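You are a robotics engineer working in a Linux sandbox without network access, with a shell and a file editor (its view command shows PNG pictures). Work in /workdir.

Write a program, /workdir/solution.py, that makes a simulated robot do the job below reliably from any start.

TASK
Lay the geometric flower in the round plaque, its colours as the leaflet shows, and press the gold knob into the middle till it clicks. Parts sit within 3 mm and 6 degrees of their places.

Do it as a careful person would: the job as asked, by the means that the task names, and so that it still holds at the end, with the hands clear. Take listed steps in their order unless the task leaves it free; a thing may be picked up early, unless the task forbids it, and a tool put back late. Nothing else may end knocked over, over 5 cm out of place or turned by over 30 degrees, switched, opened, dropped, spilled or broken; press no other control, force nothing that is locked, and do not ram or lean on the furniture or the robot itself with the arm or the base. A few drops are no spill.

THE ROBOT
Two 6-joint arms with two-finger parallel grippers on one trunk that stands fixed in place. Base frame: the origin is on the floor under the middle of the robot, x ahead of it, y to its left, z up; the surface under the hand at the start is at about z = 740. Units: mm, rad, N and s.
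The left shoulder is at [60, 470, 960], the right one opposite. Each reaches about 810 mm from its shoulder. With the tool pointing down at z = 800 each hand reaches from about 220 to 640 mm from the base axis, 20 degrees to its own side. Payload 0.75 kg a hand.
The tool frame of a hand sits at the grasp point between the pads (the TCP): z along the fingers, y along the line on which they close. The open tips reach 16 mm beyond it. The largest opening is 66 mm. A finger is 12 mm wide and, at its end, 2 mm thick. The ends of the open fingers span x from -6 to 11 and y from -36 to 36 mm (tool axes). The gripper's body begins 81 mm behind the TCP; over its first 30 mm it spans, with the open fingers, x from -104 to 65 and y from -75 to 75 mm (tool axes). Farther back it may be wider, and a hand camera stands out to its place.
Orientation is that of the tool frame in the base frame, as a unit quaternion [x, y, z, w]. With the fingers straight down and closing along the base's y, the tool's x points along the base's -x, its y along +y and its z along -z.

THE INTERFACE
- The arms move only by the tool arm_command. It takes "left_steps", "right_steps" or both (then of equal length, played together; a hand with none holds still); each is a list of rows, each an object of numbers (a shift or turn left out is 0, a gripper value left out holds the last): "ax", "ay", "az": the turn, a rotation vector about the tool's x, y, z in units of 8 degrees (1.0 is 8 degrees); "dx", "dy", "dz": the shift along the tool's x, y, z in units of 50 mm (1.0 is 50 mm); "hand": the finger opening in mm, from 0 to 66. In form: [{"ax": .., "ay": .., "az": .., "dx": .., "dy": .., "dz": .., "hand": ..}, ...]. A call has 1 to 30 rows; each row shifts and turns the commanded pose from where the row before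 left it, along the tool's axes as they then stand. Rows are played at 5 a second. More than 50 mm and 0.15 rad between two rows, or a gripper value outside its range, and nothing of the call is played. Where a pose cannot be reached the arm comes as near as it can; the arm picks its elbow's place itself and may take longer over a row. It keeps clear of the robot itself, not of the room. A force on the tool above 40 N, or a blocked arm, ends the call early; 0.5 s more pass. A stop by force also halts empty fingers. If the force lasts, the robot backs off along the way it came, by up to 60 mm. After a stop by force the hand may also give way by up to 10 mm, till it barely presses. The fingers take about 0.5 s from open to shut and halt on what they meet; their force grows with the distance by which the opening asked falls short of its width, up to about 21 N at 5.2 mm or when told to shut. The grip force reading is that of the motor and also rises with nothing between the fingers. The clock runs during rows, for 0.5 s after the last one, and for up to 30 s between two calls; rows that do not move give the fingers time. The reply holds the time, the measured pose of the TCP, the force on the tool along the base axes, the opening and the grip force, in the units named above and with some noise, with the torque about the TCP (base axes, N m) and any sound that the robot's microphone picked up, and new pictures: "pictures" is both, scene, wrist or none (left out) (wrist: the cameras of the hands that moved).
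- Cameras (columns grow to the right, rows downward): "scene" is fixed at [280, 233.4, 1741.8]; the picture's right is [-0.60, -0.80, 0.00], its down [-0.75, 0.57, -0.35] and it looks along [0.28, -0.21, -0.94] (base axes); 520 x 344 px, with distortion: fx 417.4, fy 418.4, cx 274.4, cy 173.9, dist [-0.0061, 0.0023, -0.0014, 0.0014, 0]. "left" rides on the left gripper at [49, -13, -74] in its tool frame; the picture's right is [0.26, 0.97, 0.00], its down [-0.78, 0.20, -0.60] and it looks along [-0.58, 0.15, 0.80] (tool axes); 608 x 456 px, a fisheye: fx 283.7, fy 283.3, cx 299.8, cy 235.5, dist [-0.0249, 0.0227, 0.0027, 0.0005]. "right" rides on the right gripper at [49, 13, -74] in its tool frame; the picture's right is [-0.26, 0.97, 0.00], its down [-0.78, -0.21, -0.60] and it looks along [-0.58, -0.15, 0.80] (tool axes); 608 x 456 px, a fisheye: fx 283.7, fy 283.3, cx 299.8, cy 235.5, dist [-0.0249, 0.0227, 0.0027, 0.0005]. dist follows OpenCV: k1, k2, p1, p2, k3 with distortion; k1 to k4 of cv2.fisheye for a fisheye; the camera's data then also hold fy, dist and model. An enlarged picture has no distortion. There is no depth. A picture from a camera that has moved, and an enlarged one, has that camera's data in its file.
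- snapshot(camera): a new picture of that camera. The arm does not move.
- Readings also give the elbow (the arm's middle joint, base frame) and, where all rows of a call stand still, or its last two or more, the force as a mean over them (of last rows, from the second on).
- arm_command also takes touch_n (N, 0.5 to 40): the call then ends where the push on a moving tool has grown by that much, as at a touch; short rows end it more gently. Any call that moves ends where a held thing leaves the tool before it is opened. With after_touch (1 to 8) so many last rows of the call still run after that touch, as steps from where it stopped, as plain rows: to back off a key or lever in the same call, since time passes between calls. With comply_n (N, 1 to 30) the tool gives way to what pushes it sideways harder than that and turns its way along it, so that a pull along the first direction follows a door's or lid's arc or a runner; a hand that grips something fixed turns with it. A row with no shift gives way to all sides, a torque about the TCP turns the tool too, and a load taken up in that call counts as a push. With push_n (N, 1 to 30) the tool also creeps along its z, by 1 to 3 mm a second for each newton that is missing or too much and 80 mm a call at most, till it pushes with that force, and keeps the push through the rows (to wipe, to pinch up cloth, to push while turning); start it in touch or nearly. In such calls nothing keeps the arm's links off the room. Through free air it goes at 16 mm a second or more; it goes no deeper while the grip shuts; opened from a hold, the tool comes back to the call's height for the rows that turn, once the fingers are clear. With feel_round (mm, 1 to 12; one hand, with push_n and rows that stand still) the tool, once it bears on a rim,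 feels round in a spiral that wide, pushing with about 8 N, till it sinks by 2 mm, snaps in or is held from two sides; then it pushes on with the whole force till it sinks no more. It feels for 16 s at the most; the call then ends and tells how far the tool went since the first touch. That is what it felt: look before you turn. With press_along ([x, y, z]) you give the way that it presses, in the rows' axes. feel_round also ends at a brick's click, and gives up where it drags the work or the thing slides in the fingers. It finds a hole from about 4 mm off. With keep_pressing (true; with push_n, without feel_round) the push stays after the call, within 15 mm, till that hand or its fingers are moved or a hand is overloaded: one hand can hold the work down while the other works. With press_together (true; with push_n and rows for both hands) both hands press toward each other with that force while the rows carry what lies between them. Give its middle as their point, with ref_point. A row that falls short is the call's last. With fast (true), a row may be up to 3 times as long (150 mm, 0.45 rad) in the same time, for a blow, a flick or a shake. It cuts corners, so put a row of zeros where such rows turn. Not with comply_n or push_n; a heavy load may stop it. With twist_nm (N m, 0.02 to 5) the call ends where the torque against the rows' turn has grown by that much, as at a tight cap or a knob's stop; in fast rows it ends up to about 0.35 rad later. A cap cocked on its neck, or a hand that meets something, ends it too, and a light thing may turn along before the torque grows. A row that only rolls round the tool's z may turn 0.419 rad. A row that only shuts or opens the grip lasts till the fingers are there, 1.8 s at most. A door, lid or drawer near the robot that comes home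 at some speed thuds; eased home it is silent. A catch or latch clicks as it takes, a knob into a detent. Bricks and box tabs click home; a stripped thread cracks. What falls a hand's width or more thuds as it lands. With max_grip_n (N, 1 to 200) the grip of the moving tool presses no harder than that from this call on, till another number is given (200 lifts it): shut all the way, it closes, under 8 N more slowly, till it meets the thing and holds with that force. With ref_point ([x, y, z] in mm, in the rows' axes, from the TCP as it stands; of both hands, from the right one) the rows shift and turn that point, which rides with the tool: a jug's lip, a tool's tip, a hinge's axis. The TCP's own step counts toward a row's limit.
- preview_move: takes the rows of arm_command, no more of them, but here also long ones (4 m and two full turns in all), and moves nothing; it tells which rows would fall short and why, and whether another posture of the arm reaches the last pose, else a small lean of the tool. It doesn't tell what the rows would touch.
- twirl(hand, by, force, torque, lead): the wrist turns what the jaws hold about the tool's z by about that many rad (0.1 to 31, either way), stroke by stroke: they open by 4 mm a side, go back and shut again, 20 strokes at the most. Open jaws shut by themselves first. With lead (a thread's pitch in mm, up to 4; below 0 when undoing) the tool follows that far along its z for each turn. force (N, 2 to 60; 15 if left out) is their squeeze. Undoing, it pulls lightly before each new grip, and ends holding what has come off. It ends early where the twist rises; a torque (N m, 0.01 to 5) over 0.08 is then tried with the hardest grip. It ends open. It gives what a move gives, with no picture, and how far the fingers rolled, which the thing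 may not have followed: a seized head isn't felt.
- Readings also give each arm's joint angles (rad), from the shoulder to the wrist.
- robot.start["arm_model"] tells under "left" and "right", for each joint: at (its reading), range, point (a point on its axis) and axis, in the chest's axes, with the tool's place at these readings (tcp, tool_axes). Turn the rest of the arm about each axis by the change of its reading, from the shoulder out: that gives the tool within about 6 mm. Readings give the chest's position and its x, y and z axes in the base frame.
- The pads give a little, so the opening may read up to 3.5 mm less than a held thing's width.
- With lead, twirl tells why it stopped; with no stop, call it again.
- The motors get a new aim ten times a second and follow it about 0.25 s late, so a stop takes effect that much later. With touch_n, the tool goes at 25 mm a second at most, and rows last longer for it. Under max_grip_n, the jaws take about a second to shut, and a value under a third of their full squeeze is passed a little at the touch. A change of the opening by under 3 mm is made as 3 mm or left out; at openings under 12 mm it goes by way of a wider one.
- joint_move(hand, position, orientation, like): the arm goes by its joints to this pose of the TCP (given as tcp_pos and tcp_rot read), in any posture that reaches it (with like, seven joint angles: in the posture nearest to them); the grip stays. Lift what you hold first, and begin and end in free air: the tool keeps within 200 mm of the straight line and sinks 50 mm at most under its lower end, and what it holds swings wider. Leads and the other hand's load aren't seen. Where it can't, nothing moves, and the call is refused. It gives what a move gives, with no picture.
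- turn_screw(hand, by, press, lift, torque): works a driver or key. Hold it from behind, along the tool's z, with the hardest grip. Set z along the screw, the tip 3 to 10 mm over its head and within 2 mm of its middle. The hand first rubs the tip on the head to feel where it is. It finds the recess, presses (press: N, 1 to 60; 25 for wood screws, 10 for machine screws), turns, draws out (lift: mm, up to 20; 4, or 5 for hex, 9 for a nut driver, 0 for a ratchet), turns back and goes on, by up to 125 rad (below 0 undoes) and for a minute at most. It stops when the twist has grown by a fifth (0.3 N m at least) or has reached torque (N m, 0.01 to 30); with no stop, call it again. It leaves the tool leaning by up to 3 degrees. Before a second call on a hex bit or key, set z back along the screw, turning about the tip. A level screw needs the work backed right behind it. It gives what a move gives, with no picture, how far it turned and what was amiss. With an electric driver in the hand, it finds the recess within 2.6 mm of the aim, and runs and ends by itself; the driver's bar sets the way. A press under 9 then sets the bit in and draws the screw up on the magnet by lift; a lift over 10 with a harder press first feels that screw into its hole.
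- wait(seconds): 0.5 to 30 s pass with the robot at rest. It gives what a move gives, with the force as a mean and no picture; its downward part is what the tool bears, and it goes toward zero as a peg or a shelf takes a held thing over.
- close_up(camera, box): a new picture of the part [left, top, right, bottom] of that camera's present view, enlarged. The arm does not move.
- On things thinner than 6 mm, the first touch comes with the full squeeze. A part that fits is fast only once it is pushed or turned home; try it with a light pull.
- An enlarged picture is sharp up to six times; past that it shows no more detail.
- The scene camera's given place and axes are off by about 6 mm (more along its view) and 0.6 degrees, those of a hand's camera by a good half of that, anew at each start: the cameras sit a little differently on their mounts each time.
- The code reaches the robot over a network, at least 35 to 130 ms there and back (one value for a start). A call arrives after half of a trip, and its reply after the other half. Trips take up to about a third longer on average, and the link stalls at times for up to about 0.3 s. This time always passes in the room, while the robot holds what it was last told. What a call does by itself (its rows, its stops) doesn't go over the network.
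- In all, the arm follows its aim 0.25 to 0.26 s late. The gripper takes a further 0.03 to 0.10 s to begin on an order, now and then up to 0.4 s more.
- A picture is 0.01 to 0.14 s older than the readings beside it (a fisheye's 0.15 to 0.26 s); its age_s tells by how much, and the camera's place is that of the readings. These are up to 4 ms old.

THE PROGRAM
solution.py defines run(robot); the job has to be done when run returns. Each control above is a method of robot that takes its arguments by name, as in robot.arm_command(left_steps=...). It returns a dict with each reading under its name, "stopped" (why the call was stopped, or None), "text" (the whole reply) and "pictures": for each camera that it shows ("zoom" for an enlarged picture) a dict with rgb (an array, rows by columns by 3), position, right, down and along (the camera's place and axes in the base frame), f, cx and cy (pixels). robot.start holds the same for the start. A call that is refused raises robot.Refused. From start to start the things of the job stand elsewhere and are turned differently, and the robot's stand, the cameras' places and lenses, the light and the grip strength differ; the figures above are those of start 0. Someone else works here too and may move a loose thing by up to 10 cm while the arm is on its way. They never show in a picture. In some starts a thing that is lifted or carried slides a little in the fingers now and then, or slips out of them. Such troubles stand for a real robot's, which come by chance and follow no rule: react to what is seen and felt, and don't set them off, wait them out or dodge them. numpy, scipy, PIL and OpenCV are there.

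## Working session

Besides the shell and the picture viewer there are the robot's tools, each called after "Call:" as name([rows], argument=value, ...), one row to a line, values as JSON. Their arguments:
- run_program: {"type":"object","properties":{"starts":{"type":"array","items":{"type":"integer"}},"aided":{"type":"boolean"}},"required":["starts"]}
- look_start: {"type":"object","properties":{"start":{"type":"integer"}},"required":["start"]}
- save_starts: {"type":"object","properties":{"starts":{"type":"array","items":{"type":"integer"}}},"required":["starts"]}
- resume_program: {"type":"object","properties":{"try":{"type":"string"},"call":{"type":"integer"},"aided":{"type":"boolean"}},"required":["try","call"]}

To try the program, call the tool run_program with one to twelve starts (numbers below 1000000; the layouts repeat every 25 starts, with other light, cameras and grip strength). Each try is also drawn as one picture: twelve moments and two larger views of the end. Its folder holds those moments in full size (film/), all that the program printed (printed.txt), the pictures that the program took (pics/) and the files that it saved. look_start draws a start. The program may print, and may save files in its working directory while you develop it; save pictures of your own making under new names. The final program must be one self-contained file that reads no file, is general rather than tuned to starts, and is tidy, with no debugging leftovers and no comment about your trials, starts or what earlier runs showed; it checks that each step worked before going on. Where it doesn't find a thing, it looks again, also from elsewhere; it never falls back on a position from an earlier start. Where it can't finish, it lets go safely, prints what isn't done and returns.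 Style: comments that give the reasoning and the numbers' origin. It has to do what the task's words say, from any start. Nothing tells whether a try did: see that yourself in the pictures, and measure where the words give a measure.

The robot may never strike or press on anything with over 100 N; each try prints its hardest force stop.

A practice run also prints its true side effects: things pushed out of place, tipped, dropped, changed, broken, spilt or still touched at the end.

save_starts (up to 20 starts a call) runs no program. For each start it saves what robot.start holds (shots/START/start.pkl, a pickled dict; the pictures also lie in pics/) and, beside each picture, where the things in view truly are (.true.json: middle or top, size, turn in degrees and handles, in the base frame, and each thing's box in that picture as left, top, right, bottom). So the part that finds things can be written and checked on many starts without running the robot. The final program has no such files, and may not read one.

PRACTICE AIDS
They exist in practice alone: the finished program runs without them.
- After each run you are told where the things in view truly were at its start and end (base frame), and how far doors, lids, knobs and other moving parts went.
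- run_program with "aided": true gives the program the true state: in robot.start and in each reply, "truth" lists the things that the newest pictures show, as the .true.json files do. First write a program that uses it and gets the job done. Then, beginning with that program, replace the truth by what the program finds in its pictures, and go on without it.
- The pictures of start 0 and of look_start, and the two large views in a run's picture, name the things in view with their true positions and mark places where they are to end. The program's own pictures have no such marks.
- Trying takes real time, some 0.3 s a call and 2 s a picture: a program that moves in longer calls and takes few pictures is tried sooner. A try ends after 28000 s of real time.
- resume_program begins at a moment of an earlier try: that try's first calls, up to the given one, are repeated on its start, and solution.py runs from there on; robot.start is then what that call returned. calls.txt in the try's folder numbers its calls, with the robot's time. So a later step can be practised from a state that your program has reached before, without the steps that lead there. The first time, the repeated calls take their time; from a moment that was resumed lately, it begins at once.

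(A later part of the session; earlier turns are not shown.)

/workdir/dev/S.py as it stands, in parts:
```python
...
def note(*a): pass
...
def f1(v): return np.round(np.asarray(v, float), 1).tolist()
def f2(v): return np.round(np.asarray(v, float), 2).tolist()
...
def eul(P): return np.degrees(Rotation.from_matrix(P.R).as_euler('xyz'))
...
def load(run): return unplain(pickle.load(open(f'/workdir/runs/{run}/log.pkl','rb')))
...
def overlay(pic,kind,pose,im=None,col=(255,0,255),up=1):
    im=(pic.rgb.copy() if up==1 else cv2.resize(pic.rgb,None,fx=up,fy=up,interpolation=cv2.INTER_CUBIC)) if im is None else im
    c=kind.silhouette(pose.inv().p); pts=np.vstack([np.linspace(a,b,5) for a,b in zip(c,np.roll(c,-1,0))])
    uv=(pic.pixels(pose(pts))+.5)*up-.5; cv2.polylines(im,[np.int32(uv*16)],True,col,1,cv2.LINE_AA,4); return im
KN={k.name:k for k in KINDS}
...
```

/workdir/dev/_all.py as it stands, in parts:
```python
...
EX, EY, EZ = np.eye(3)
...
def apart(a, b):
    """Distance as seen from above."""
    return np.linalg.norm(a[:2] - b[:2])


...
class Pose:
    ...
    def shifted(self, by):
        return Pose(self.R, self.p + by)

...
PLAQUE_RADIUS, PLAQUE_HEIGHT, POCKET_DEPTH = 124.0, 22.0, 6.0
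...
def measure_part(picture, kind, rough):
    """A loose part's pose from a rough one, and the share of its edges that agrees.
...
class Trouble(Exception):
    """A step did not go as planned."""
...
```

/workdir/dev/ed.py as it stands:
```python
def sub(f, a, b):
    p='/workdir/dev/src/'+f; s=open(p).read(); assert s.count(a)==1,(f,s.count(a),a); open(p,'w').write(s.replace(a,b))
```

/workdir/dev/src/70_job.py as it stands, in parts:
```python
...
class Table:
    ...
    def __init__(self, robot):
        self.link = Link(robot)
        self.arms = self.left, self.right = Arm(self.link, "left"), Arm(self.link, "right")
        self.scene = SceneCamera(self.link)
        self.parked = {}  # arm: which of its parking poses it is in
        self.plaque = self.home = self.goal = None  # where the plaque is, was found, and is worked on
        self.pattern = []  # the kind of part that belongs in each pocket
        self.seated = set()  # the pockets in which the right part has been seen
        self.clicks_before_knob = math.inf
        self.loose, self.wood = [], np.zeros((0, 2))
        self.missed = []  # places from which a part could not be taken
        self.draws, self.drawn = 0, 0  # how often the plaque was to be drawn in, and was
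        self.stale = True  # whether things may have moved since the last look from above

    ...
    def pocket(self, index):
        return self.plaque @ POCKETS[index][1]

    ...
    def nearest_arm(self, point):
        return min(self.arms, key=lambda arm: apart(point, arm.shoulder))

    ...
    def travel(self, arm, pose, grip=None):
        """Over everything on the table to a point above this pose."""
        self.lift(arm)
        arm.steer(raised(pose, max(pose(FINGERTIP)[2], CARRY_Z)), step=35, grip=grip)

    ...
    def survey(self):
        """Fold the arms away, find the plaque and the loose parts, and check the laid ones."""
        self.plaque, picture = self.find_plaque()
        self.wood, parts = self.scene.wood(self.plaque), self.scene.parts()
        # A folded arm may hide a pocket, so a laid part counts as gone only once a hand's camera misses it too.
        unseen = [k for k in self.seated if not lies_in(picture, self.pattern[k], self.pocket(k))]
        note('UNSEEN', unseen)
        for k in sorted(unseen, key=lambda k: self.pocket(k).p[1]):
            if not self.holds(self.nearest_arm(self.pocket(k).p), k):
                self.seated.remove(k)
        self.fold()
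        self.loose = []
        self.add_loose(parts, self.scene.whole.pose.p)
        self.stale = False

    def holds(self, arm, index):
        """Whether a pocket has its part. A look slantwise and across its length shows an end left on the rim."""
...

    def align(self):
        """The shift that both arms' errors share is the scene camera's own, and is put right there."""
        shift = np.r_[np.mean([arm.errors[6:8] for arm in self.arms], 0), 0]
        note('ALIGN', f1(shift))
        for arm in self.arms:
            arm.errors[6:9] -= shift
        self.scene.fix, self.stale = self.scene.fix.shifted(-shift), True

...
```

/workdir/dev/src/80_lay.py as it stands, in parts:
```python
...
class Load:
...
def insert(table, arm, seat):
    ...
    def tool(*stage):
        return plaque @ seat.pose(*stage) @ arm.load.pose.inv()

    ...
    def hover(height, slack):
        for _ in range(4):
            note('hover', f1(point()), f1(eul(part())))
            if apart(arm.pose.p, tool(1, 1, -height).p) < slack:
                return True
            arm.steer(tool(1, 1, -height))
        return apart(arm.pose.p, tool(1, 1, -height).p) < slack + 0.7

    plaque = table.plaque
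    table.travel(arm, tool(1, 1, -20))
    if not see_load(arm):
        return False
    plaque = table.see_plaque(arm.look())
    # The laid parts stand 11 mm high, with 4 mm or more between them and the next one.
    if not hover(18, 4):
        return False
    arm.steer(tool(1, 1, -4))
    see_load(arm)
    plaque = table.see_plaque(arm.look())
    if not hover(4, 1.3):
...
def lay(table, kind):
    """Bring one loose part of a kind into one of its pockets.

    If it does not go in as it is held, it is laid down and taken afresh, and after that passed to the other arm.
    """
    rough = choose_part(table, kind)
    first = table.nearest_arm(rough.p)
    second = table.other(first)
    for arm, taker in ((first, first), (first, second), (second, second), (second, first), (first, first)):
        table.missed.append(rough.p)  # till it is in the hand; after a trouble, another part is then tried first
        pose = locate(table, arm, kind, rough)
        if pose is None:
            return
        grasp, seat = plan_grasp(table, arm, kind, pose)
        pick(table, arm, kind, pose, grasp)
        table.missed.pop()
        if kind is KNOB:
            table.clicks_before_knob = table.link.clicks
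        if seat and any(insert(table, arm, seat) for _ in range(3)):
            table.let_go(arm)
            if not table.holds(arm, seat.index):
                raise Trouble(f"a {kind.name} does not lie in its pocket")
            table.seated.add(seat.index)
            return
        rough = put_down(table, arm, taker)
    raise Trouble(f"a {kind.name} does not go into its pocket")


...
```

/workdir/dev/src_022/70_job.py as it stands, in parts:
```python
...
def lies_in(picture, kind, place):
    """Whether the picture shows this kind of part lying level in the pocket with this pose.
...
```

```bash
cd /workdir/dev; cat src/40_parts.py src/20_shapes.py
```

```text
# ---------------------------------------------------------------- The parts

PART_HEIGHT, BEVEL = 16.6, 0.25
FREE = 1e3  # the spread of something that is not known


class Kind:
    """A sort of part: an upright prism with its origin in the middle of its bottom, between its flats.

    It looks the same after a turn by 2 pi / turns. sunk is what shows of it above its pocket.
    """

    def __init__(self, name, colour, outline, turns, height=PART_HEIGHT):
        self.name, self.colour, self.outline, self.turns, self.height = name, colour, outline, turns, height
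        self.top = lifted(grown(outline, -BEVEL), height)
        self.round = turns > 2
        self.width = np.ptp(outline[:, 1])
        self.normals = edge_normals(outline)
        if height == PART_HEIGHT:
            self.sunk = type(self)(name, colour, outline, turns, height - POCKET_DEPTH)

    def silhouette(self, eye):
        """Corners of its outline as seen from a point, both in its own frame."""
        facing = ((eye[:2] - self.outline) * self.normals).sum(1) > 0
        corners = []
        for k, (bottom, top) in enumerate(zip(lifted(self.outline), self.top)):
            corners.append(bottom if facing[k - 1] else top)
            if facing[k] != facing[k - 1]:
                corners.append(bottom if facing[k] else top)
        return np.array(corners)

    def edges(self, eye):
        """Points on the edges that show from there, and their directions."""
        corners = self.silhouette(eye)
        sides = zip(corners, np.roll(corners, -1, 0))
        return np.array([(p, unit(b - a)) for a, b in sides for p in along_edge(a, b, 1.5, 1.0)]).transpose(1, 0, 2)


class Knob(Kind):
    """A cylinder with a dome, which is the cap of a ball."""

    DOME, BALL = 4.4, 23.7
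    RING = lifted(regular(1.0, 48))

    def edges(self, eye):
        """Its wall mirrors what is around it and hardly shows. The dome's rim shows all round, and tells the tilt."""
        centre = EZ * (self.height + self.DOME - self.BALL)
        ahead, up = self.RING @ eye, eye[2] - centre[2]
        # Seen from low down, the dome hides its far rim.
        horizon = np.arctan2(ahead, up) + np.arccos(np.minimum(1, self.BALL / np.hypot(ahead, up)))
        slope = np.minimum(horizon, math.asin((self.width / 2 - BEVEL) / self.BALL))[:, None]
        rim = centre + self.BALL * (self.RING * np.sin(slope) + EZ * np.cos(slope))
        foot = self.RING[(ahead > (self.width + np.linalg.norm(eye[:2])) / 2) & (self.height == PART_HEIGHT)]
        return (np.vstack([rim, self.width / 2 * foot]),
                np.vstack([unit(np.roll(rim, -1, 0) - np.roll(rim, 1, 0)), np.cross(EZ, foot)]))


# A petal is half a millimetre smaller all round than its pocket.
SLIM, WIDE = grown(SLIM_POCKET, -0.5), grown(WIDE_POCKET, -0.5)
YELLOW = Kind("yellow petal", "yellow", SLIM, 2)
TEAL = Kind("teal petal", "teal", SLIM, 2)
BLUE = Kind("blue petal", "blue", WIDE, 1)
GREEN = Kind("green petal", "green", WIDE, 1)
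KNOB = Knob("gold knob", "yellow", regular(14.05, 32, math.pi / 32), 32)
PETALS = (YELLOW, TEAL, BLUE, GREEN)
KINDS = PETALS + (KNOB,)
SAME_PLACE = SLIM[:, 1].max() * 2 - 1  # two parts cannot lie nearer to each other than a slim petal is wide


def colour_margin(rgb, white, colour):
    """How far each pixel lies inside a part's range of colour (below 0: outside).

    Ratios of channels don't change with shade. The bounds run between the parts and the nearest
    other things: wood and olive tiles for yellow, the grey-blue table, the pale green tiles.
    """
    r, g, b = np.moveaxis(np.log(rgb / white + 0.04), -1, 0)
    red, blue = r - g, b - g
    bounds = {"yellow": (-blue - 0.75, 3 * red),
              "glint": (-blue - 0.5, 3 * (red - 0.12)),
              "teal": (-red - 0.38, 2 * (0.22 - blue), 3 * (blue + 0.17)),
              "blue": (-red - 0.3, 1.5 * (blue - 0.25)),
              "green": (2 * (-red - 0.06), 2 * (-blue - 0.12), -g - 0.3)}[colour]
    return np.minimum.reduce(bounds).astype(np.float32)


def colour_contrast(rgb, colour):
    """A measure that drops where one passes from such a part to anything around it."""
    weights = {"yellow": (1, 0, -1), "teal": (-1, 1, 0), "blue": (-1, 0, 1), "green": (-1.9, 1.6, -0.2)}[colour]
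    return np.log(rgb + 5) @ np.float32(weights)


def colour_mask(view, white, colour):
    rgb = cv2.GaussianBlur(view.rgb, (0, 0), 0.7)
    mask = np.uint8(colour_margin(rgb, white, colour) > 0)
    if colour == "yellow":  # gold is paler where it mirrors a lamp or the table, but redder than the olive tiles
        mask |= colour_margin(rgb, white, "glint") > 0
    return cv2.morphologyEx(cv2.morphologyEx(mask, cv2.MORPH_CLOSE, np.ones((3, 3))), cv2.MORPH_OPEN, np.ones((3, 3)))


def match_part(view, mask, kind, eye):
    """Best place for a part's silhouette on a mask of its colour: score (1 is a full match), pixel, yaw, drawing."""
    matches = []
    size = int(110 / view.pitch) | 1
    for yaw in np.arange(0, 2 * math.pi / kind.turns, 0.2):
        part = Pose.flat(0, 0, -kind.height / 2, yaw)
        corners = part(kind.silhouette(part.inv()(eye)))
        flat = eye[:2] + (corners[:, :2] - eye[:2]) * eye[2] / (eye[2] - corners[:, 2:])
        drawn = np.zeros((size, size), np.uint8)
        flat -= 0.7 * view.pitch * unit(flat)  # a polygon is drawn with its edge's pixels
        cv2.fillConvexPoly(drawn, np.int32(16 * (flat / view.pitch + size // 2)), 1, 8, 4)
        # Colour just outside counts against a match, or the small knob would fit inside any yellow petal.
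        rim = cv2.dilate(drawn, np.ones((7, 7), np.uint8)) - drawn
        weights = (drawn / drawn.sum() - 0.7 * rim / rim.sum()).astype(np.float32)
        _, score, _, place = cv2.minMaxLoc(cv2.matchTemplate(np.pad(mask, size // 2), weights, cv2.TM_CCORR))
        matches.append((score, place, yaw, drawn))
    return max(matches, key=lambda match: match[0])


def spot_parts(picture, colour, xs, ys, support, pitch=1.2):
    """Rough poses of the parts of one colour in an area: a list of (kind, pose, score)."""
    z = support + 9
    view = TopView(picture, picture.pose.inv() @ Pose.flat(0, 0, z), xs, ys, pitch)
    count, labels, boxes, middles = cv2.connectedComponentsWithStats(colour_mask(view, picture.white, colour))
    found = []
    for k in range(1, count):
        left, top, width, height, _ = boxes[k]
        blob = np.pad(labels[top:top + height, left:left + width] == k, 8).astype(np.float32)
        eye = picture.pose.p - np.r_[view.place(*middles[k]), z]
        # A part covers 600 to 2000 square mm. Those that touch in the picture are taken off their blob one by one.
        while 350 < blob.sum() * pitch ** 2 < 9000:
            matches = [(*match_part(view, blob, kind, eye), kind) for kind in KINDS if kind.colour == colour]
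            score, (column, row), yaw, drawn, kind = max(matches, key=lambda match: match[0])
            if score < 0.45:
                break
            x, y = view.place(left - 8 + column, top - 8 + row)
            found.append((kind, Pose.flat(x, y, z - kind.height / 2, yaw), score))
            half = len(drawn) // 2
            cover = np.zeros(np.add(blob.shape, 2 * half), np.uint8)
            cover[row:row + len(drawn), column:column + len(drawn)] = cv2.dilate(drawn, np.ones((5, 5), np.uint8))
            blob *= 1 - cover[half:-half, half:-half]
    return found


def find_patch(pictures, colour, point, known):
    """The patch of a colour nearest to a point that is none of the known parts: (middle, yaw, width), or None.

    What two pictures from different sides both show in a level plane is a thing's cross-section there.
    """
    plane = Pose.flat(*point)
    views = [TopView(picture, picture.pose.inv() @ plane, (-70, 70), (-70, 70), 1.0) for picture in pictures]
    mask = np.minimum.reduce([colour_mask(view, picture.white, colour) for view, picture in zip(views, pictures)])
    for kind, pose in known:
        outline = plane.inv()(pose(lifted(grown(kind.outline, 3))))[:, :2]
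        cv2.fillConvexPoly(mask, np.int32(outline - views[0].corner), 0)
    contours, _ = cv2.findContours(mask, cv2.RETR_EXTERNAL, cv2.CHAIN_APPROX_SIMPLE)
    patches = [cv2.minAreaRect(contour) for contour in contours if cv2.contourArea(contour) > 220]
    if not patches:
        return None
    middle, (length, width), degrees = min(patches, key=lambda patch: np.linalg.norm(views[0].place(*patch[0])))
    return point + np.r_[views[0].place(*middle), 0], math.radians(degrees + 90 * (width > length)), min(length, width)


def near(expected, frame, spreads):
    """Prior for solve_pose: a pose is near the expected one, within these spreads of shift and turn
    along the axes of a frame. Edge points count as good to 0.3 mm, as their errors go together."""
    jac = 0.3 / np.array(spreads, float)[:, None] * np.kron(np.eye(2), frame.T)

    def rows(pose):
        return jac, jac @ np.r_[expected.p - pose.p, turn_vector(expected.R @ pose.R.T)]
    return rows


def fit_part(picture, kind, pose, reaches, prior):
    """Pose of a part in the camera's frame from its edges, and the share of them that agrees."""
    rgb = picture.rgb.astype(np.float32)
    pixel = np.linalg.norm(pose.p) / picture.focal[0]
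    pitch, pad, gap = max(0.1, pixel / 3), 8, 2 if kind.round else 3
    inner, outer = slice(pad - gap, -pad - gap), slice(pad + gap, -pad + gap)
    miss = good = None
    for reach in reaches:
        eye = pose.inv().p
        points, tangents = kind.edges(eye)
        outward = unit(np.cross(tangents, eye - points))
        count = math.ceil(max(reach, 1.5 * pixel) / pitch) + pad
        steps = pitch * np.arange(-count, count + 1)
        # The mean over a millimetre of edge takes out most of the grain.
        strip = sum(picture.sample(rgb, pose((points + shift * tangents)[:, None] + outward[:, None] * steps[:, None]))
                    for shift in (0, -0.5, 0.5))
        strip = cv2.GaussianBlur(strip / 3, (9, 1), 1.3)
        contrast = colour_contrast(strip, kind.colour)
        drop = contrast[:, inner] - contrast[:, outer]
        # A logarithm moves a blurred edge to its dark side; the plain change of colour does not.
        change = np.linalg.norm(strip[:, inner] - strip[:, outer], axis=2)
        # Just inside the edge the colour has to be the part's, or nearly so: its walls lie in shade.
        own = colour_margin(strip[:, :-2 * pad], picture.white, kind.colour) + 0.3 + 0.05 * kind.round
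        response = np.maximum(drop, 0) * change ** (1 if reach < 3 else 0.3) * np.clip(own / 0.3, 0, 1) ** 2
        if kind.round and reach < 3:
            response, drop = change, np.ones_like(drop)  # the near rim has gold on both sides
        offset, _, k = peak_offsets(response, steps[pad:-pad])
        rows = np.arange(len(k))
        in_picture = strip[rows, k + 2 * pad - 1].sum(1) > 0
        good = in_picture & (k == response.argmax(1))
        good &= (own[rows, k] > 0) & (drop[rows, k] > 0.17) & (change[rows, k] > 3)
        if good.sum() < 12:
            return pose, 0.0
        seen = picture.pixels(pose(points + outward * offset[:, None]))
        slack = 0.15 + 0.5 * max(reach, pixel)
        pose, miss = solve_pose(picture, pose, points, tangents, seen, good * 1.0, slack, prior)
    return pose, float((good & (abs(miss) < max(0.3, 0.7 * pixel))).mean())


def fit_plainly(picture, kind, pose, likely, possible, margin=0.07):
    """Fit under the likely prior, unless the wider one agrees better by a margin.

    A silhouette tells a petal's tilt only to about 3 degrees, so a known tilt is better kept.
    """
    fits = [fit_part(picture, kind, pose, (3, 2.5, 1.5, 1, 0.7, 0.5), prior) for prior in (likely, possible)]
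    note('   fits', [(f1((fits[0][0].inv() @ p).p), f1(eul(fits[0][0].inv() @ p)), f2(s)) for p, s in fits][1], f2(fits[0][1]))
    return fits[fits[1][1] > fits[0][1] + margin]


def search_knob(picture, kind, start, leans, pitch=0.35):
    """Try these leans of the knob at several distances and all shifts within 8 mm; the best poses come first."""
    middle = start(EZ * kind.height)
    facing = Pose(swing(EZ, unit(middle)), middle)
    view = TopView(picture, facing, (-45, 45), (-45, 45), pitch)
    soft = cv2.GaussianBlur(view.rgb, (0, 0), 1.2)
    down, right = np.gradient(np.sqrt(soft + 4), axis=(0, 1))  # the root makes the grain the same in light and shade
    xx, xy, yy = ((a * b).sum(2).ravel() for a, b in ((right, right), (right, down), (down, down)))
    gold = cv2.blur(np.clip(colour_margin(soft, picture.white, kind.colour) / 0.3 + 1, 0, 1), (40, 40)).ravel()
    steps = np.arange(-23, 24)
    shifts = np.stack(np.meshgrid(steps, steps), -1).reshape(-1, 2)

    def pixels(points):
        points = points @ facing.R
        return (points[:, :2] / points[:, 2:] * np.linalg.norm(middle) - view.corner) / pitch

    def under(uv):
        stride = np.array([1, soft.shape[1]])
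        return (np.int32(np.round(uv)) @ stride)[:, None] + shifts @ stride

    found = []
    for lean, scale in itertools.product(leans, (0.92, 0.96, 1, 1.04)):
        pose = Pose(turn(lean) @ start.R, scale * middle) @ Pose(p=-EZ * kind.height)
        points, tangents = kind.edges(pose.inv().p)
        uv = pixels(pose(points))
        tx, ty = unit(pixels(pose(points + 0.1 * tangents)) - uv).T[:, :, None]
        a, b, c = (products[under(uv)] for products in (xx, xy, yy))
        across = np.maximum(a * ty * ty - 2 * b * tx * ty + c * tx * tx, 0)
        # A faint edge counts nearly as much as a strong one, so long as it runs the right way.
        edge = np.maximum(np.sqrt(across) - 2 * np.sqrt(np.maximum(a + c - across, 0)), 0)
        scores = (edge / (edge + 0.035)).mean(0) * gold[under(pixels(middle[None]))[0]]
        found.append((scores.max(), pose.shifted(facing.R[:, :2] @ shifts[scores.argmax()] * pitch * scale)))
    return [pose for _, pose in sorted(found, key=lambda f: -f[0])]


def fit_knob(picture, kind, start, leans, frame, spreads):
    """The best of the likely poses once each is fitted. Seen along its axis, many leans fit: the least is taken."""
    fits = [fit_part(picture, kind, pose, (1.2, 0.9, 0.6, 0.5), near(Pose(pose.R, start.p), frame, spreads))
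            for pose in search_knob(picture, kind, start, leans)[:25]]
    return max(fits, key=lambda fit: fit[1] - 0.3 * (start.inv() @ fit[0]).tilt)


def measure_part(picture, kind, rough):
    """A loose part's pose from a rough one, and the share of its edges that agrees.

    A petal is first held level, which keeps the fit on its track, and then let tilt as over a board's edge.
    Half on a 6 mm board, the small knob leans by up to 25 degrees.
    """
    to_camera = picture.pose.inv()
    pose, base = to_camera @ rough, to_camera.R
    if kind.round:
        grid = itertools.product(np.arange(-4, 5) * 0.1, repeat=2)
        leans = [base @ [a, b, 0] for a, b in grid if math.hypot(a, b) < 0.45]
        pose, share = fit_knob(picture, kind, pose, leans, base, (FREE, FREE, 10, 0.2, 0.2, 0.1))
    else:
        pose, _ = fit_part(picture, kind, pose, (7, 5, 3), near(pose, base, (FREE, FREE, 0.4, 0.01, 0.01, FREE)))
        flat = Pose(base @ turn(EZ * (picture.pose @ pose).yaw), pose.p)
        priors = (near(flat, base, (FREE, FREE, 6, tilt, tilt, FREE)) for tilt in (0.002, 0.2))
        pose, share = fit_plainly(picture, kind, pose, *priors)
    return picture.pose @ pose, share


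def measure_held(picture, kind, expected, bumped):
    """A held part's pose in the tool's frame, and the share of its edges that agrees.

    The pads centre it and keep it upright between them; it can still slide and, above all when bumped, pitch.
    """
    tool = picture.pose.inv() @ picture.tool
    start = tool @ expected
    if kind.round:
        leans = [tool.R[:, 1] * 0.07 * k for k in range(-6, 7)]
        pose, share = fit_knob(picture, kind, start, leans, tool.R, (FREE, 1.5, 10, 0.02, 0.2, 0.1))
    else:
        pose, _ = fit_part(picture, kind, start, (6, 4, 3), near(start, tool.R, (FREE, 0.3, 1, 0.002, 0.005, 0.005)))
        priors = (near(start, tool.R, (FREE, 1.5, 6, 0.002, pitch, 0.05)) for pitch in (0.004, 0.1))
        pose, share = fit_plainly(picture, kind, pose, *priors, margin=-0.04 if bumped else 0.07)
    return tool.inv() @ pose, share


def lies_in(picture, kind, place):
    """Whether the picture shows this kind of part lying level in the pocket with this pose.

    A part in its pocket is within 0.5 mm and 1.5 degrees. The limits leave room for the fit's own error,
    and are still inside the task's 3 mm and 6 degrees.
    """
    to_camera = picture.pose.inv()
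    start = to_camera @ place
    # From afar, a blurred edge passes for a change of distance; that is taken out again along the view.
    loose = 0.7 * (np.linalg.norm(start.p) / 150) ** 2
    prior = near(start, to_camera.R, (FREE, FREE, loose, 0.002, 0.002, 0.1 if kind.round else FREE))
    pose, share = fit_part(picture, kind.sunk, start, (4, 3, 2, 1.2, 0.7, 0.5), prior)
    off, view = start.inv() @ pose, start.inv().p
    aside = np.linalg.norm(off.p - view * off.p[2] / view[2])
    note('seated', kind.name, f1(off.p), f1(eul(off)[2]), f2(share), 'aside', f1(aside))
    keep('seated', pic=picture, name=kind.name, place=place)
    return share > (0.35 if kind.round else 0.55) and aside < 2.5 and (kind.round or abs(off.yaw) < 0.06)
# ---------------------------------------------------------------- The plaque

def mirrored(half):
    """Anticlockwise outline from its upper half, which starts and ends on the x axis."""
    half = np.array(half, float)
    return np.vstack([half, half[-2:0:-1] * [1, -1]])


def regular(radius, corners, phase=0.0):
    a = phase + np.arange(corners) * 2 * math.pi / corners
    return radius * np.c_[np.cos(a), np.sin(a)]


def edge_normals(outline):
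    along = unit(np.roll(outline, -1, 0) - outline)
    return np.c_[along[:, 1], -along[:, 0]]


def grown(outline, by):
    """The outline with each edge moved outward."""
    n = edge_normals(outline)
    before = np.roll(n, 1, 0)
    return outline + by * (n + before) / (1 + (n * before).sum(1, keepdims=True))


def lifted(xy, z=0.0):
    return np.c_[xy, np.full(len(xy), z)]


def along_edge(a, b, pitch, margin):
    """Points on a line, kept off its ends, where corners blur the edge."""
    length = np.linalg.norm(b - a)
    count = max(1, int((length - 2 * margin) / pitch) + 1)
    s = np.linspace(margin, length - margin, count) if count > 1 else np.array([length / 2])
    return a + s[:, None] * (b - a) / length


# The table's height is the task's. All other sizes are the kit's own, measured in enlarged pictures.
# The plaque's frame is in the middle of its top, with x through a slim pocket.
TABLE_Z = 740.0
PLAQUE_RADIUS, PLAQUE_HEIGHT, POCKET_DEPTH = 124.0, 22.0, 6.0
PLAQUE_Z = TABLE_Z + PLAQUE_HEIGHT
SLIM_POCKET = mirrored([(28.64, 0), (19.18, 8.45), (8.02, 13.01), (-8.02, 13.01), (-19.18, 8.45), (-28.64, 0)])
WIDE_POCKET = mirrored([(20.45, 0), (15.31, 11.26), (7.1, 18.44), (-7.1, 18.44), (-36.83, 0)])
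KNOB_HOLE = regular(14.89, 12, math.pi / 12)
SLIM_RING, WIDE_RING = 51.52, 95.2
SIXTH = math.pi / 3
# Outline and place of six slim pockets, of six wide ones between and beyond them, and of the knob's hole.
POCKETS = ([(SLIM_POCKET, Pose.flat(*level(k * SIXTH) * SLIM_RING, k * SIXTH)) for k in range(6)]
           + [(WIDE_POCKET, Pose.flat(*level((k + .5) * SIXTH) * WIDE_RING, (k + .5) * SIXTH)) for k in range(6)]
           + [(KNOB_HOLE, Pose())])
```

```bash
cd /workdir/dev; cp -r src src_045; cat ed.py S.py; python3 - <<'E'
from ed import sub
sub('70_job.py', """        self.seated = set()  # the pockets in which the right part has been seen
""", """        self.seated = set()  # the pockets in which the right part has been seen
        self.unsure = set()  # the pockets that a hand's camera has yet to look at
""")
sub('70_job.py', """        unseen = [k for k in self.seated if not lies_in(picture, self.pattern[k], self.pocket(k))]
        note('UNSEEN', unseen)
        for k in sorted(unseen, key=lambda k: self.pocket(k).p[1]):
            if not self.holds(self.nearest_arm(self.pocket(k).p), k):
                self.seated.remove(k)
""", """        self.unsure |= {k for k in self.seated if not lies_in(picture, self.pattern[k], self.pocket(k))}
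        note('UNSURE', self.unsure)
        for k in sorted(self.unsure, key=lambda k: self.pocket(k).p[1]):
            self.check_pocket(self.nearest_arm(self.pocket(k).p), k)
""")
sub('70_job.py', """    def align(self):
""", """    def check_pocket(self, arm, index):
        if self.holds(arm, index):
            self.seated.add(index)
        else:
            self.seated.discard(index)
        self.unsure.discard(index)

    def align(self):
""")
sub('80_lay.py', """            if not table.holds(arm, seat.index):
                raise Trouble(f"a {kind.name} does not lie in its pocket")
            table.seated.add(seat.index)
""", """            table.check_pocket(arm, seat.index)
            if seat.index not in table.seated:
                raise Trouble(f"a {kind.name} does not lie in its pocket")
""")
sub('80_lay.py', """    plaque = table.plaque
    table.travel(arm, tool(1, 1, -20))
""", """    plaque = table.plaque
    table.unsure.add(seat.index)  # a part that slips from here on may fall right into its pocket
    table.travel(arm, tool(1, 1, -20))
""")
E
cat > f1.py <<'E'
from S import *
import pickle,sys,glob
E
python3 - <<'E'
import pickle
L=pickle.load(open('/workdir/runs/045_start59/log.pkl','rb'))
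import collections
print(collections.Counter(e['tag'] for e in L))
E
```

```text
def sub(f, a, b):
    p='/workdir/dev/src/'+f; s=open(p).read(); assert s.count(a)==1,(f,s.count(a),a); open(p,'w').write(s.replace(a,b))
import build as _b, pickle, json, time, glob, sys
from PIL import Image
from mont import mont
_s=_b.source(); open('/workdir/dev/_all.py','w').write(_s)
exec(compile(_s,'/workdir/dev/_all.py','exec'))
def note(*a): pass
def keep(*a,**k): pass
def f1(v): return np.round(np.asarray(v, float), 1).tolist()
def f2(v): return np.round(np.asarray(v, float), 2).tolist()
np.set_printoptions(precision=2,suppress=True,linewidth=200)
def eul(P): return np.degrees(Rotation.from_matrix(P.R).as_euler('xyz'))
def unplain(v):
    if isinstance(v,tuple) and len(v) and isinstance(v[0],str) and v[0]=='Pose': return Pose(v[1],v[2])
    if isinstance(v,tuple) and len(v) and isinstance(v[0],str) and v[0]=='Picture':
        p=Picture.__new__(Picture); p.__dict__.update({k:unplain(x) for k,x in v[1].items()}); return p
    if isinstance(v,list): return [unplain(x) for x in v]
    if isinstance(v,dict): return {k:unplain(x) for k,x in v.items()}
    return v
def load(run): return unplain(pickle.load(open(f'/workdir/runs/{run}/log.pkl','rb')))
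def truth_of(n):
    out={}
    for c in ('scene','left','right'):
        t=json.load(open(f'/workdir/shots/{n}/pics/000_{c}.true.json')); t=t['things'] if isinstance(t,dict) else t
        for x in t: out[(x['name'],tuple(x['centre']))]=x
    return list(out.values())
def overlay(pic,kind,pose,im=None,col=(255,0,255),up=1):
    im=(pic.rgb.copy() if up==1 else cv2.resize(pic.rgb,None,fx=up,fy=up,interpolation=cv2.INTER_CUBIC)) if im is None else im
    c=kind.silhouette(pose.inv().p); pts=np.vstack([np.linspace(a,b,5) for a,b in zip(c,np.roll(c,-1,0))])
    uv=(pic.pixels(pose(pts))+.5)*up-.5; cv2.polylines(im,[np.int32(uv*16)],True,col,1,cv2.LINE_AA,4); return im
KN={k.name:k for k in KINDS}
def pic_file(path, white=None):
    d=json.load(open(path[:-4]+'.json')); d['rgb']=np.array(Image.open(path).convert('RGB')); return Picture(d,white)
Counter({'steer': 275, 'seated': 150, 'find': 46, 'held': 25})
```

```bash
cd /workdir/dev; cat src/65_grasp.py; cat > f1.py <<'E'
from S import *
L=load('045_start59')
ims=[]
for e in L:
    if e['tag']=='find' and e['name']=='green petal' and apart(e['rough'].p,np.array([457,10,0]))<25:
        k=KN[e['name']]; r=e['rough']
        a,sa=measure_part(e['pic'],k,r)
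        b,sb=measure_part(e['pic'],k.sunk,r.shifted(EZ*POCKET_DEPTH))
        print(e['n'],f1(r.p),'full',f1(a.p),f1(eul(a)),f2(sa),'sunk',f1(b.p),f1(eul(b)),f2(sb))
        if len(ims)<2: ims.append(overlay(e['pic'],k.sunk,b))
Image.fromarray(np.hstack(ims)).save('m.png')
E
python3 f1.py
```

```text
# ---------------------------------------------------------------- Ways to take a part and to put it in

# The fingertips end this far over a part's bottom, so they stay 2.5 mm over the plaque when it is in its pocket.
TIP_HEIGHT = POCKET_DEPTH + 2.5
# Points of an open finger, from its pad outward: it tapers from 9 mm to 3 mm over its last 26 mm.
FINGER = np.array([(x, y, z) for x in (-7, 2, 11) for z, thick in ((16, 3), (8, 5), (0, 7), (-10, 9))
                   for y in (0, thick)], float)


def grasp_pose(flip, pitch):
    """The tool in a part's frame: pads on its flats, leaning along its length."""
    R = turn(EY * pitch) @ tool_axes(flip)
    return Pose(R, EZ * (TIP_HEIGHT + 3 * abs(math.sin(pitch))) - R @ FINGERTIP)


class Grasp:
    """A way to take a part: the tool in the part's frame as it comes, and once the pads have squared the part.

    twist and roll are what the pads have to square; gap is the room beside each open finger.
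    The cost is 0 for an upright, square grasp with 8 mm of room, and about 3 for one that is just tolerable.
    """

    def __init__(self, kind, flip, pitch, yaw, twist, roll, gap):
        self.key, self.lengthwise = (flip, pitch), yaw != 0 and not kind.round
        self.hold = grasp_pose(flip, pitch)
        if self.lengthwise:
            # A pointed end that misses the pad shoots the part away, so the pads reach 4 mm past the points.
            self.hold = Pose(turn(EZ * yaw)) @ self.hold @ Pose(p=4 * EZ)
        extent = (lifted(kind.outline) @ turn(EZ * (yaw + twist)))[:, 1]
        self.opening = min(66.0, np.ptp(extent) + 2 * gap)
        middle = level(yaw + twist + math.pi / 2) * (extent.max() + extent.min()) / 2
        R = turn(EZ * (yaw + twist)) @ turn(EX * roll) @ grasp_pose(flip, pitch).R
        self.approach = Pose(R, self.hold(FINGERTIP) + middle - R @ FINGERTIP)
        self.cost = 3 * pitch ** 2 + 4 * abs(twist) + 7 * abs(roll) + 3 * self.lengthwise + 0.15 * (8 - gap)


@functools.lru_cache(maxsize=None)
def all_grasps(kind):
    """Cheapest first. A petal turns square between closing pads from 20 degrees off.

    Its pointed ends give no such hold: taken lengthwise, it is only carried to a better place.
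    """
    flips, pitches = (0, math.pi), np.radians(np.arange(-56, 57, 4))
    if kind is KNOB:
        # The camera is kept 25 degrees or more off the knob's axis, so that the rim shows how it is held.
        ways, flips, pitches = [(yaw, 0, 0) for yaw in np.arange(18) * math.pi / 9], (0,), pitches[pitches < 0.1]
    else:
        ways = ([(0, twist, roll) for twist in (0, -0.17, 0.17, -0.35, 0.35) for roll in (0, -0.17, 0.17)]
                + [(math.pi / 2, 0, roll) for roll in (0, -0.12, 0.12)])
    choices = itertools.product(flips, pitches, ways, (8, 4.5))
    return sorted((Grasp(kind, flip, pitch, *way, gap) for flip, pitch, way, gap in choices), key=lambda g: g.cost)


def body_is_clear(tool, top):
    return tool(GRIPPER_BODY)[:, 2].min() > top


def body_keeps_off(tool, plaque, parts):
    """Whether the hand's body, where it is too low to pass over them, stays beside the plaque and these parts."""
    body = tool(GRIPPER_BODY)
    return all(apart(point, plaque.p) > PLAQUE_RADIUS + 30 and all(apart(point, pose.p) > 60 for _, pose in parts)
               for point in body[body[:, 2] < PLAQUE_Z + 20])


def finger_room(tool, opening, parts):
    """Least sideways distance between the open fingers and these parts."""
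    points = tool(np.vstack([(FINGER + [0, opening / 2, 0]) * [1, side, 1] for side in (-1, 1)]))
    room = 99.0
    for kind, pose in parts:
        local = pose.inv()(points)
        local = local[local[:, 2] < kind.height + 4]
        room = ((local[:, None, :2] - kind.outline) * kind.normals).sum(2).max(1).min(initial=room)
    return room


class Seat:
    """A part's way into a pocket: pointed end first, like a foot into a shoe. nose is that end's side of x.

    The pocket leaves 0.5 mm a side, and the arm comes to rest about 1 mm from where it is sent. But held
    back by 4 mm, a dipped point has over 2 mm of room a side; pushed forward, it is centred by the pocket's
    corner, and as the part comes level its sides follow.
    """

    def __init__(self, kind, index, yaw, nose):
        self.index, self.nose = index, nose
        self.place = POCKETS[index][1] @ Pose.flat(0, 0, 0, yaw)
        self.length = (kind.outline[:, 0] * nose).max()
        # With the point 4.5 mm deep, the part's widest place then meets the rim.
        self.tilt = min(0.15, 4.5 / (self.length + 5))
        self.back = 3.0 if kind.round else 4.0

    def pose(self, tilt, back, depth):
        """The part in the plaque's frame, with these shares of the tilt and the way back, and its point so deep."""
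        point = [self.nose * (self.length - self.back * back), 0, -depth]
        tipped = Pose(turn(EY * self.nose * self.tilt * tilt), point)
        return self.place @ tipped @ Pose(p=[-self.nose * self.length, 0, 0])


def all_seats(kind, index):
    """The knob may go in at each sixth of a turn: the fingers then stand between the petals' points."""
    if kind.turns == 1:
        return [Seat(kind, index, 0, -1)]
    turns = 6 if kind is KNOB else 2
    return [Seat(kind, index, k * 2 * math.pi / turns, nose) for k in range(turns) for nose in (-1, 1)]


def strain(arm, tool):
    """The cost of a nearly straight elbow, with which the arm follows its aim badly."""
    return 0.02 * max(0, arm.stretch(tool) - 570)


def best_seat(arm, plaque, seats, hold):
    """The seat that a part, held like this, can be brought into with the hand most upright; or None."""
    best, least = None, math.inf
    for seat in seats:
        tools = [plaque @ seat.pose(*stage) @ hold for stage in ((1, 1, 3), (0, 0, POCKET_DEPTH))]
        cost = max(math.pi - tool.tilt + strain(arm, tool) for tool in tools) + 0.05 * abs(arm.roll(tools[1]))
        if cost < least and all(body_is_clear(tool, PLAQUE_Z + 20) and arm.reaches(tool, 0.06) for tool in tools):
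            best, least = seat, cost
    return best


def choose_grasp(arm, kind, pose, others, plaque, seats):
    """The cheapest grasp, whether it leads straight into a seat (else the part is laid down nearer), and its cost."""
    leads, best = {}, (None, False, 99.0)
    neighbours = [(other, place) for other, place in others if apart(place.p, pose.p) < 90]
    for grasp in all_grasps(kind):
        if grasp.cost >= best[2]:
            break
        tool = pose @ grasp.approach
        if not (body_is_clear(tool, BOARD_Z + 7) and arm.reaches(tool, 0.01)):
            continue
        # The last 15 mm of reach take the shoulder near its stop, or the hand's body below the parts' tops.
        easy = body_is_clear(tool, TABLE_Z + 28) and arm.reaches(tool, 0.03)
        if not body_keeps_off(tool, plaque, [] if easy else others):
            continue
        if not grasp.lengthwise and grasp.key not in leads:
            leads[grasp.key] = best_seat(arm, plaque, seats, grasp.hold) is not None
        direct = not grasp.lengthwise and leads[grasp.key]
        squeeze = max(0, 4 - finger_room(tool, grasp.opening, neighbours))
        cost = grasp.cost + 3 * (not direct) + 3 * (not easy) + strain(arm, tool) + 0.6 * squeeze
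        if cost < best[2]:
            best = grasp, direct, cost
    return best
356 [456.2, 11.9, 760.7] full [457.7, 9.3, 752.3] [-0.0, 0.0, 0.8] 0.72 sunk [456.0, 10.4, 761.0] [0.0, 0.0, -0.9] 0.86
359 [457.7, 9.3, 752.3] full [458.4, 12.3, 753.8] [7.3, 4.8, -0.3] 0.63 sunk [456.6, 10.7, 760.7] [-0.0, 0.0, -1.7] 0.91
441 [456.2, 11.9, 760.7] full [457.9, 9.3, 752.7] [-0.0, 0.0, 1.0] 0.71 sunk [456.2, 10.3, 761.0] [0.0, 0.0, -0.9] 0.88
444 [457.9, 9.3, 752.7] full [458.2, 12.4, 753.8] [6.4, 5.0, -0.6] 0.61 sunk [456.4, 11.0, 760.9] [-0.0, 0.0, -1.5] 0.91
473 [456.2, 11.9, 760.7] full [457.5, 9.4, 753.1] [-0.0, 0.0, 1.2] 0.73 sunk [456.1, 10.2, 761.3] [0.0, 0.0, -0.8] 0.85
476 [457.5, 9.4, 753.1] full [458.3, 12.2, 753.7] [5.6, 4.6, -0.7] 0.64 sunk [456.4, 10.9, 760.8] [0.0, 0.0, -1.6] 0.92
505 [457.3, 11.9, 760.7] full [457.6, 9.1, 753.1] [-0.0, 0.0, 1.2] 0.66 sunk [456.0, 10.3, 761.7] [0.0, 0.0, -0.6] 0.84
508 [457.6, 9.1, 753.1] full [458.4, 12.6, 753.7] [8.0, 4.4, -0.1] 0.65 sunk [456.5, 10.9, 760.7] [-0.0, 0.0, -1.6] 0.92
537 [456.2, 11.9, 760.7] full [457.4, 9.5, 753.2] [-0.0, 0.0, 1.0] 0.74 sunk [456.1, 10.4, 761.5] [0.0, 0.0, -0.7] 0.85
540 [457.4, 9.5, 753.2] full [458.2, 12.3, 753.6] [6.1, 5.1, -0.5] 0.62 sunk [456.6, 10.9, 760.6] [0.0, 0.0, -1.6] 0.89
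569 [456.2, 11.9, 760.7] full [457.6, 9.2, 752.7] [-0.0, 0.0, 0.9] 0.72 sunk [455.9, 10.2, 761.3] [0.0, 0.0, -1.0] 0.84
572 [457.6, 9.2, 752.7] full [458.0, 12.0, 753.7] [4.9, 5.3, -0.9] 0.63 sunk [456.4, 10.8, 760.8] [0.0, 0.0, -1.6] 0.91
601 [456.2, 11.9, 760.7] full [458.0, 9.2, 752.3] [-0.0, 0.0, 1.1] 0.71 sunk [456.3, 10.2, 760.9] [0.0, 0.0, -1.0] 0.87
604 [458.0, 9.2, 752.3] full [458.9, 12.7, 753.7] [9.1, 2.7, 0.1] 0.64 sunk [456.6, 10.7, 760.8] [-0.0, 0.0, -1.6] 0.92
633 [456.2, 11.9, 760.7] full [457.7, 9.0, 752.3] [-0.0, 0.0, 0.7] 0.76 sunk [455.9, 10.2, 761.1] [0.0, -0.0, -1.0] 0.89
636 [457.7, 9.0, 752.4] full [458.1, 11.8, 753.9] [4.8, 5.5, -1.0] 0.63 sunk [456.4, 10.7, 760.9] [0.0, 0.0, -1.6] 0.88
665 [456.2, 11.9, 760.7] full [457.7, 9.3, 753.0] [-0.0, 0.0, 1.2] 0.73 sunk [456.1, 10.2, 761.3] [0.0, 0.0, -0.9] 0.84
668 [457.7, 9.3, 753.0] full [458.4, 12.4, 753.8] [6.3, 4.9, -0.5] 0.62 sunk [456.6, 10.9, 760.8] [0.0, 0.0, -1.6] 0.9
697 [457.3, 11.9, 760.7] full [457.8, 9.2, 752.6] [-0.0, 0.0, 1.1] 0.7 sunk [456.3, 10.1, 760.9] [0.0, 0.0, -0.9] 0.86
700 [457.8, 9.2, 752.6] full [457.6, 12.4, 754.0] [5.8, 5.5, -0.6] 0.6 sunk [456.2, 11.1, 760.8] [-0.0, 0.0, -1.7] 0.9
729 [456.2, 11.9, 760.7] full [457.6, 9.1, 752.6] [-0.0, 0.0, 0.8] 0.73 sunk [456.0, 10.1, 761.0] [0.0, -0.0, -1.0] 0.87
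732 [457.6, 9.1, 752.5] full [458.5, 12.6, 753.6] [7.4, 4.8, -0.2] 0.63 sunk [456.6, 11.0, 760.6] [-0.0, 0.0, -1.6] 0.91
```

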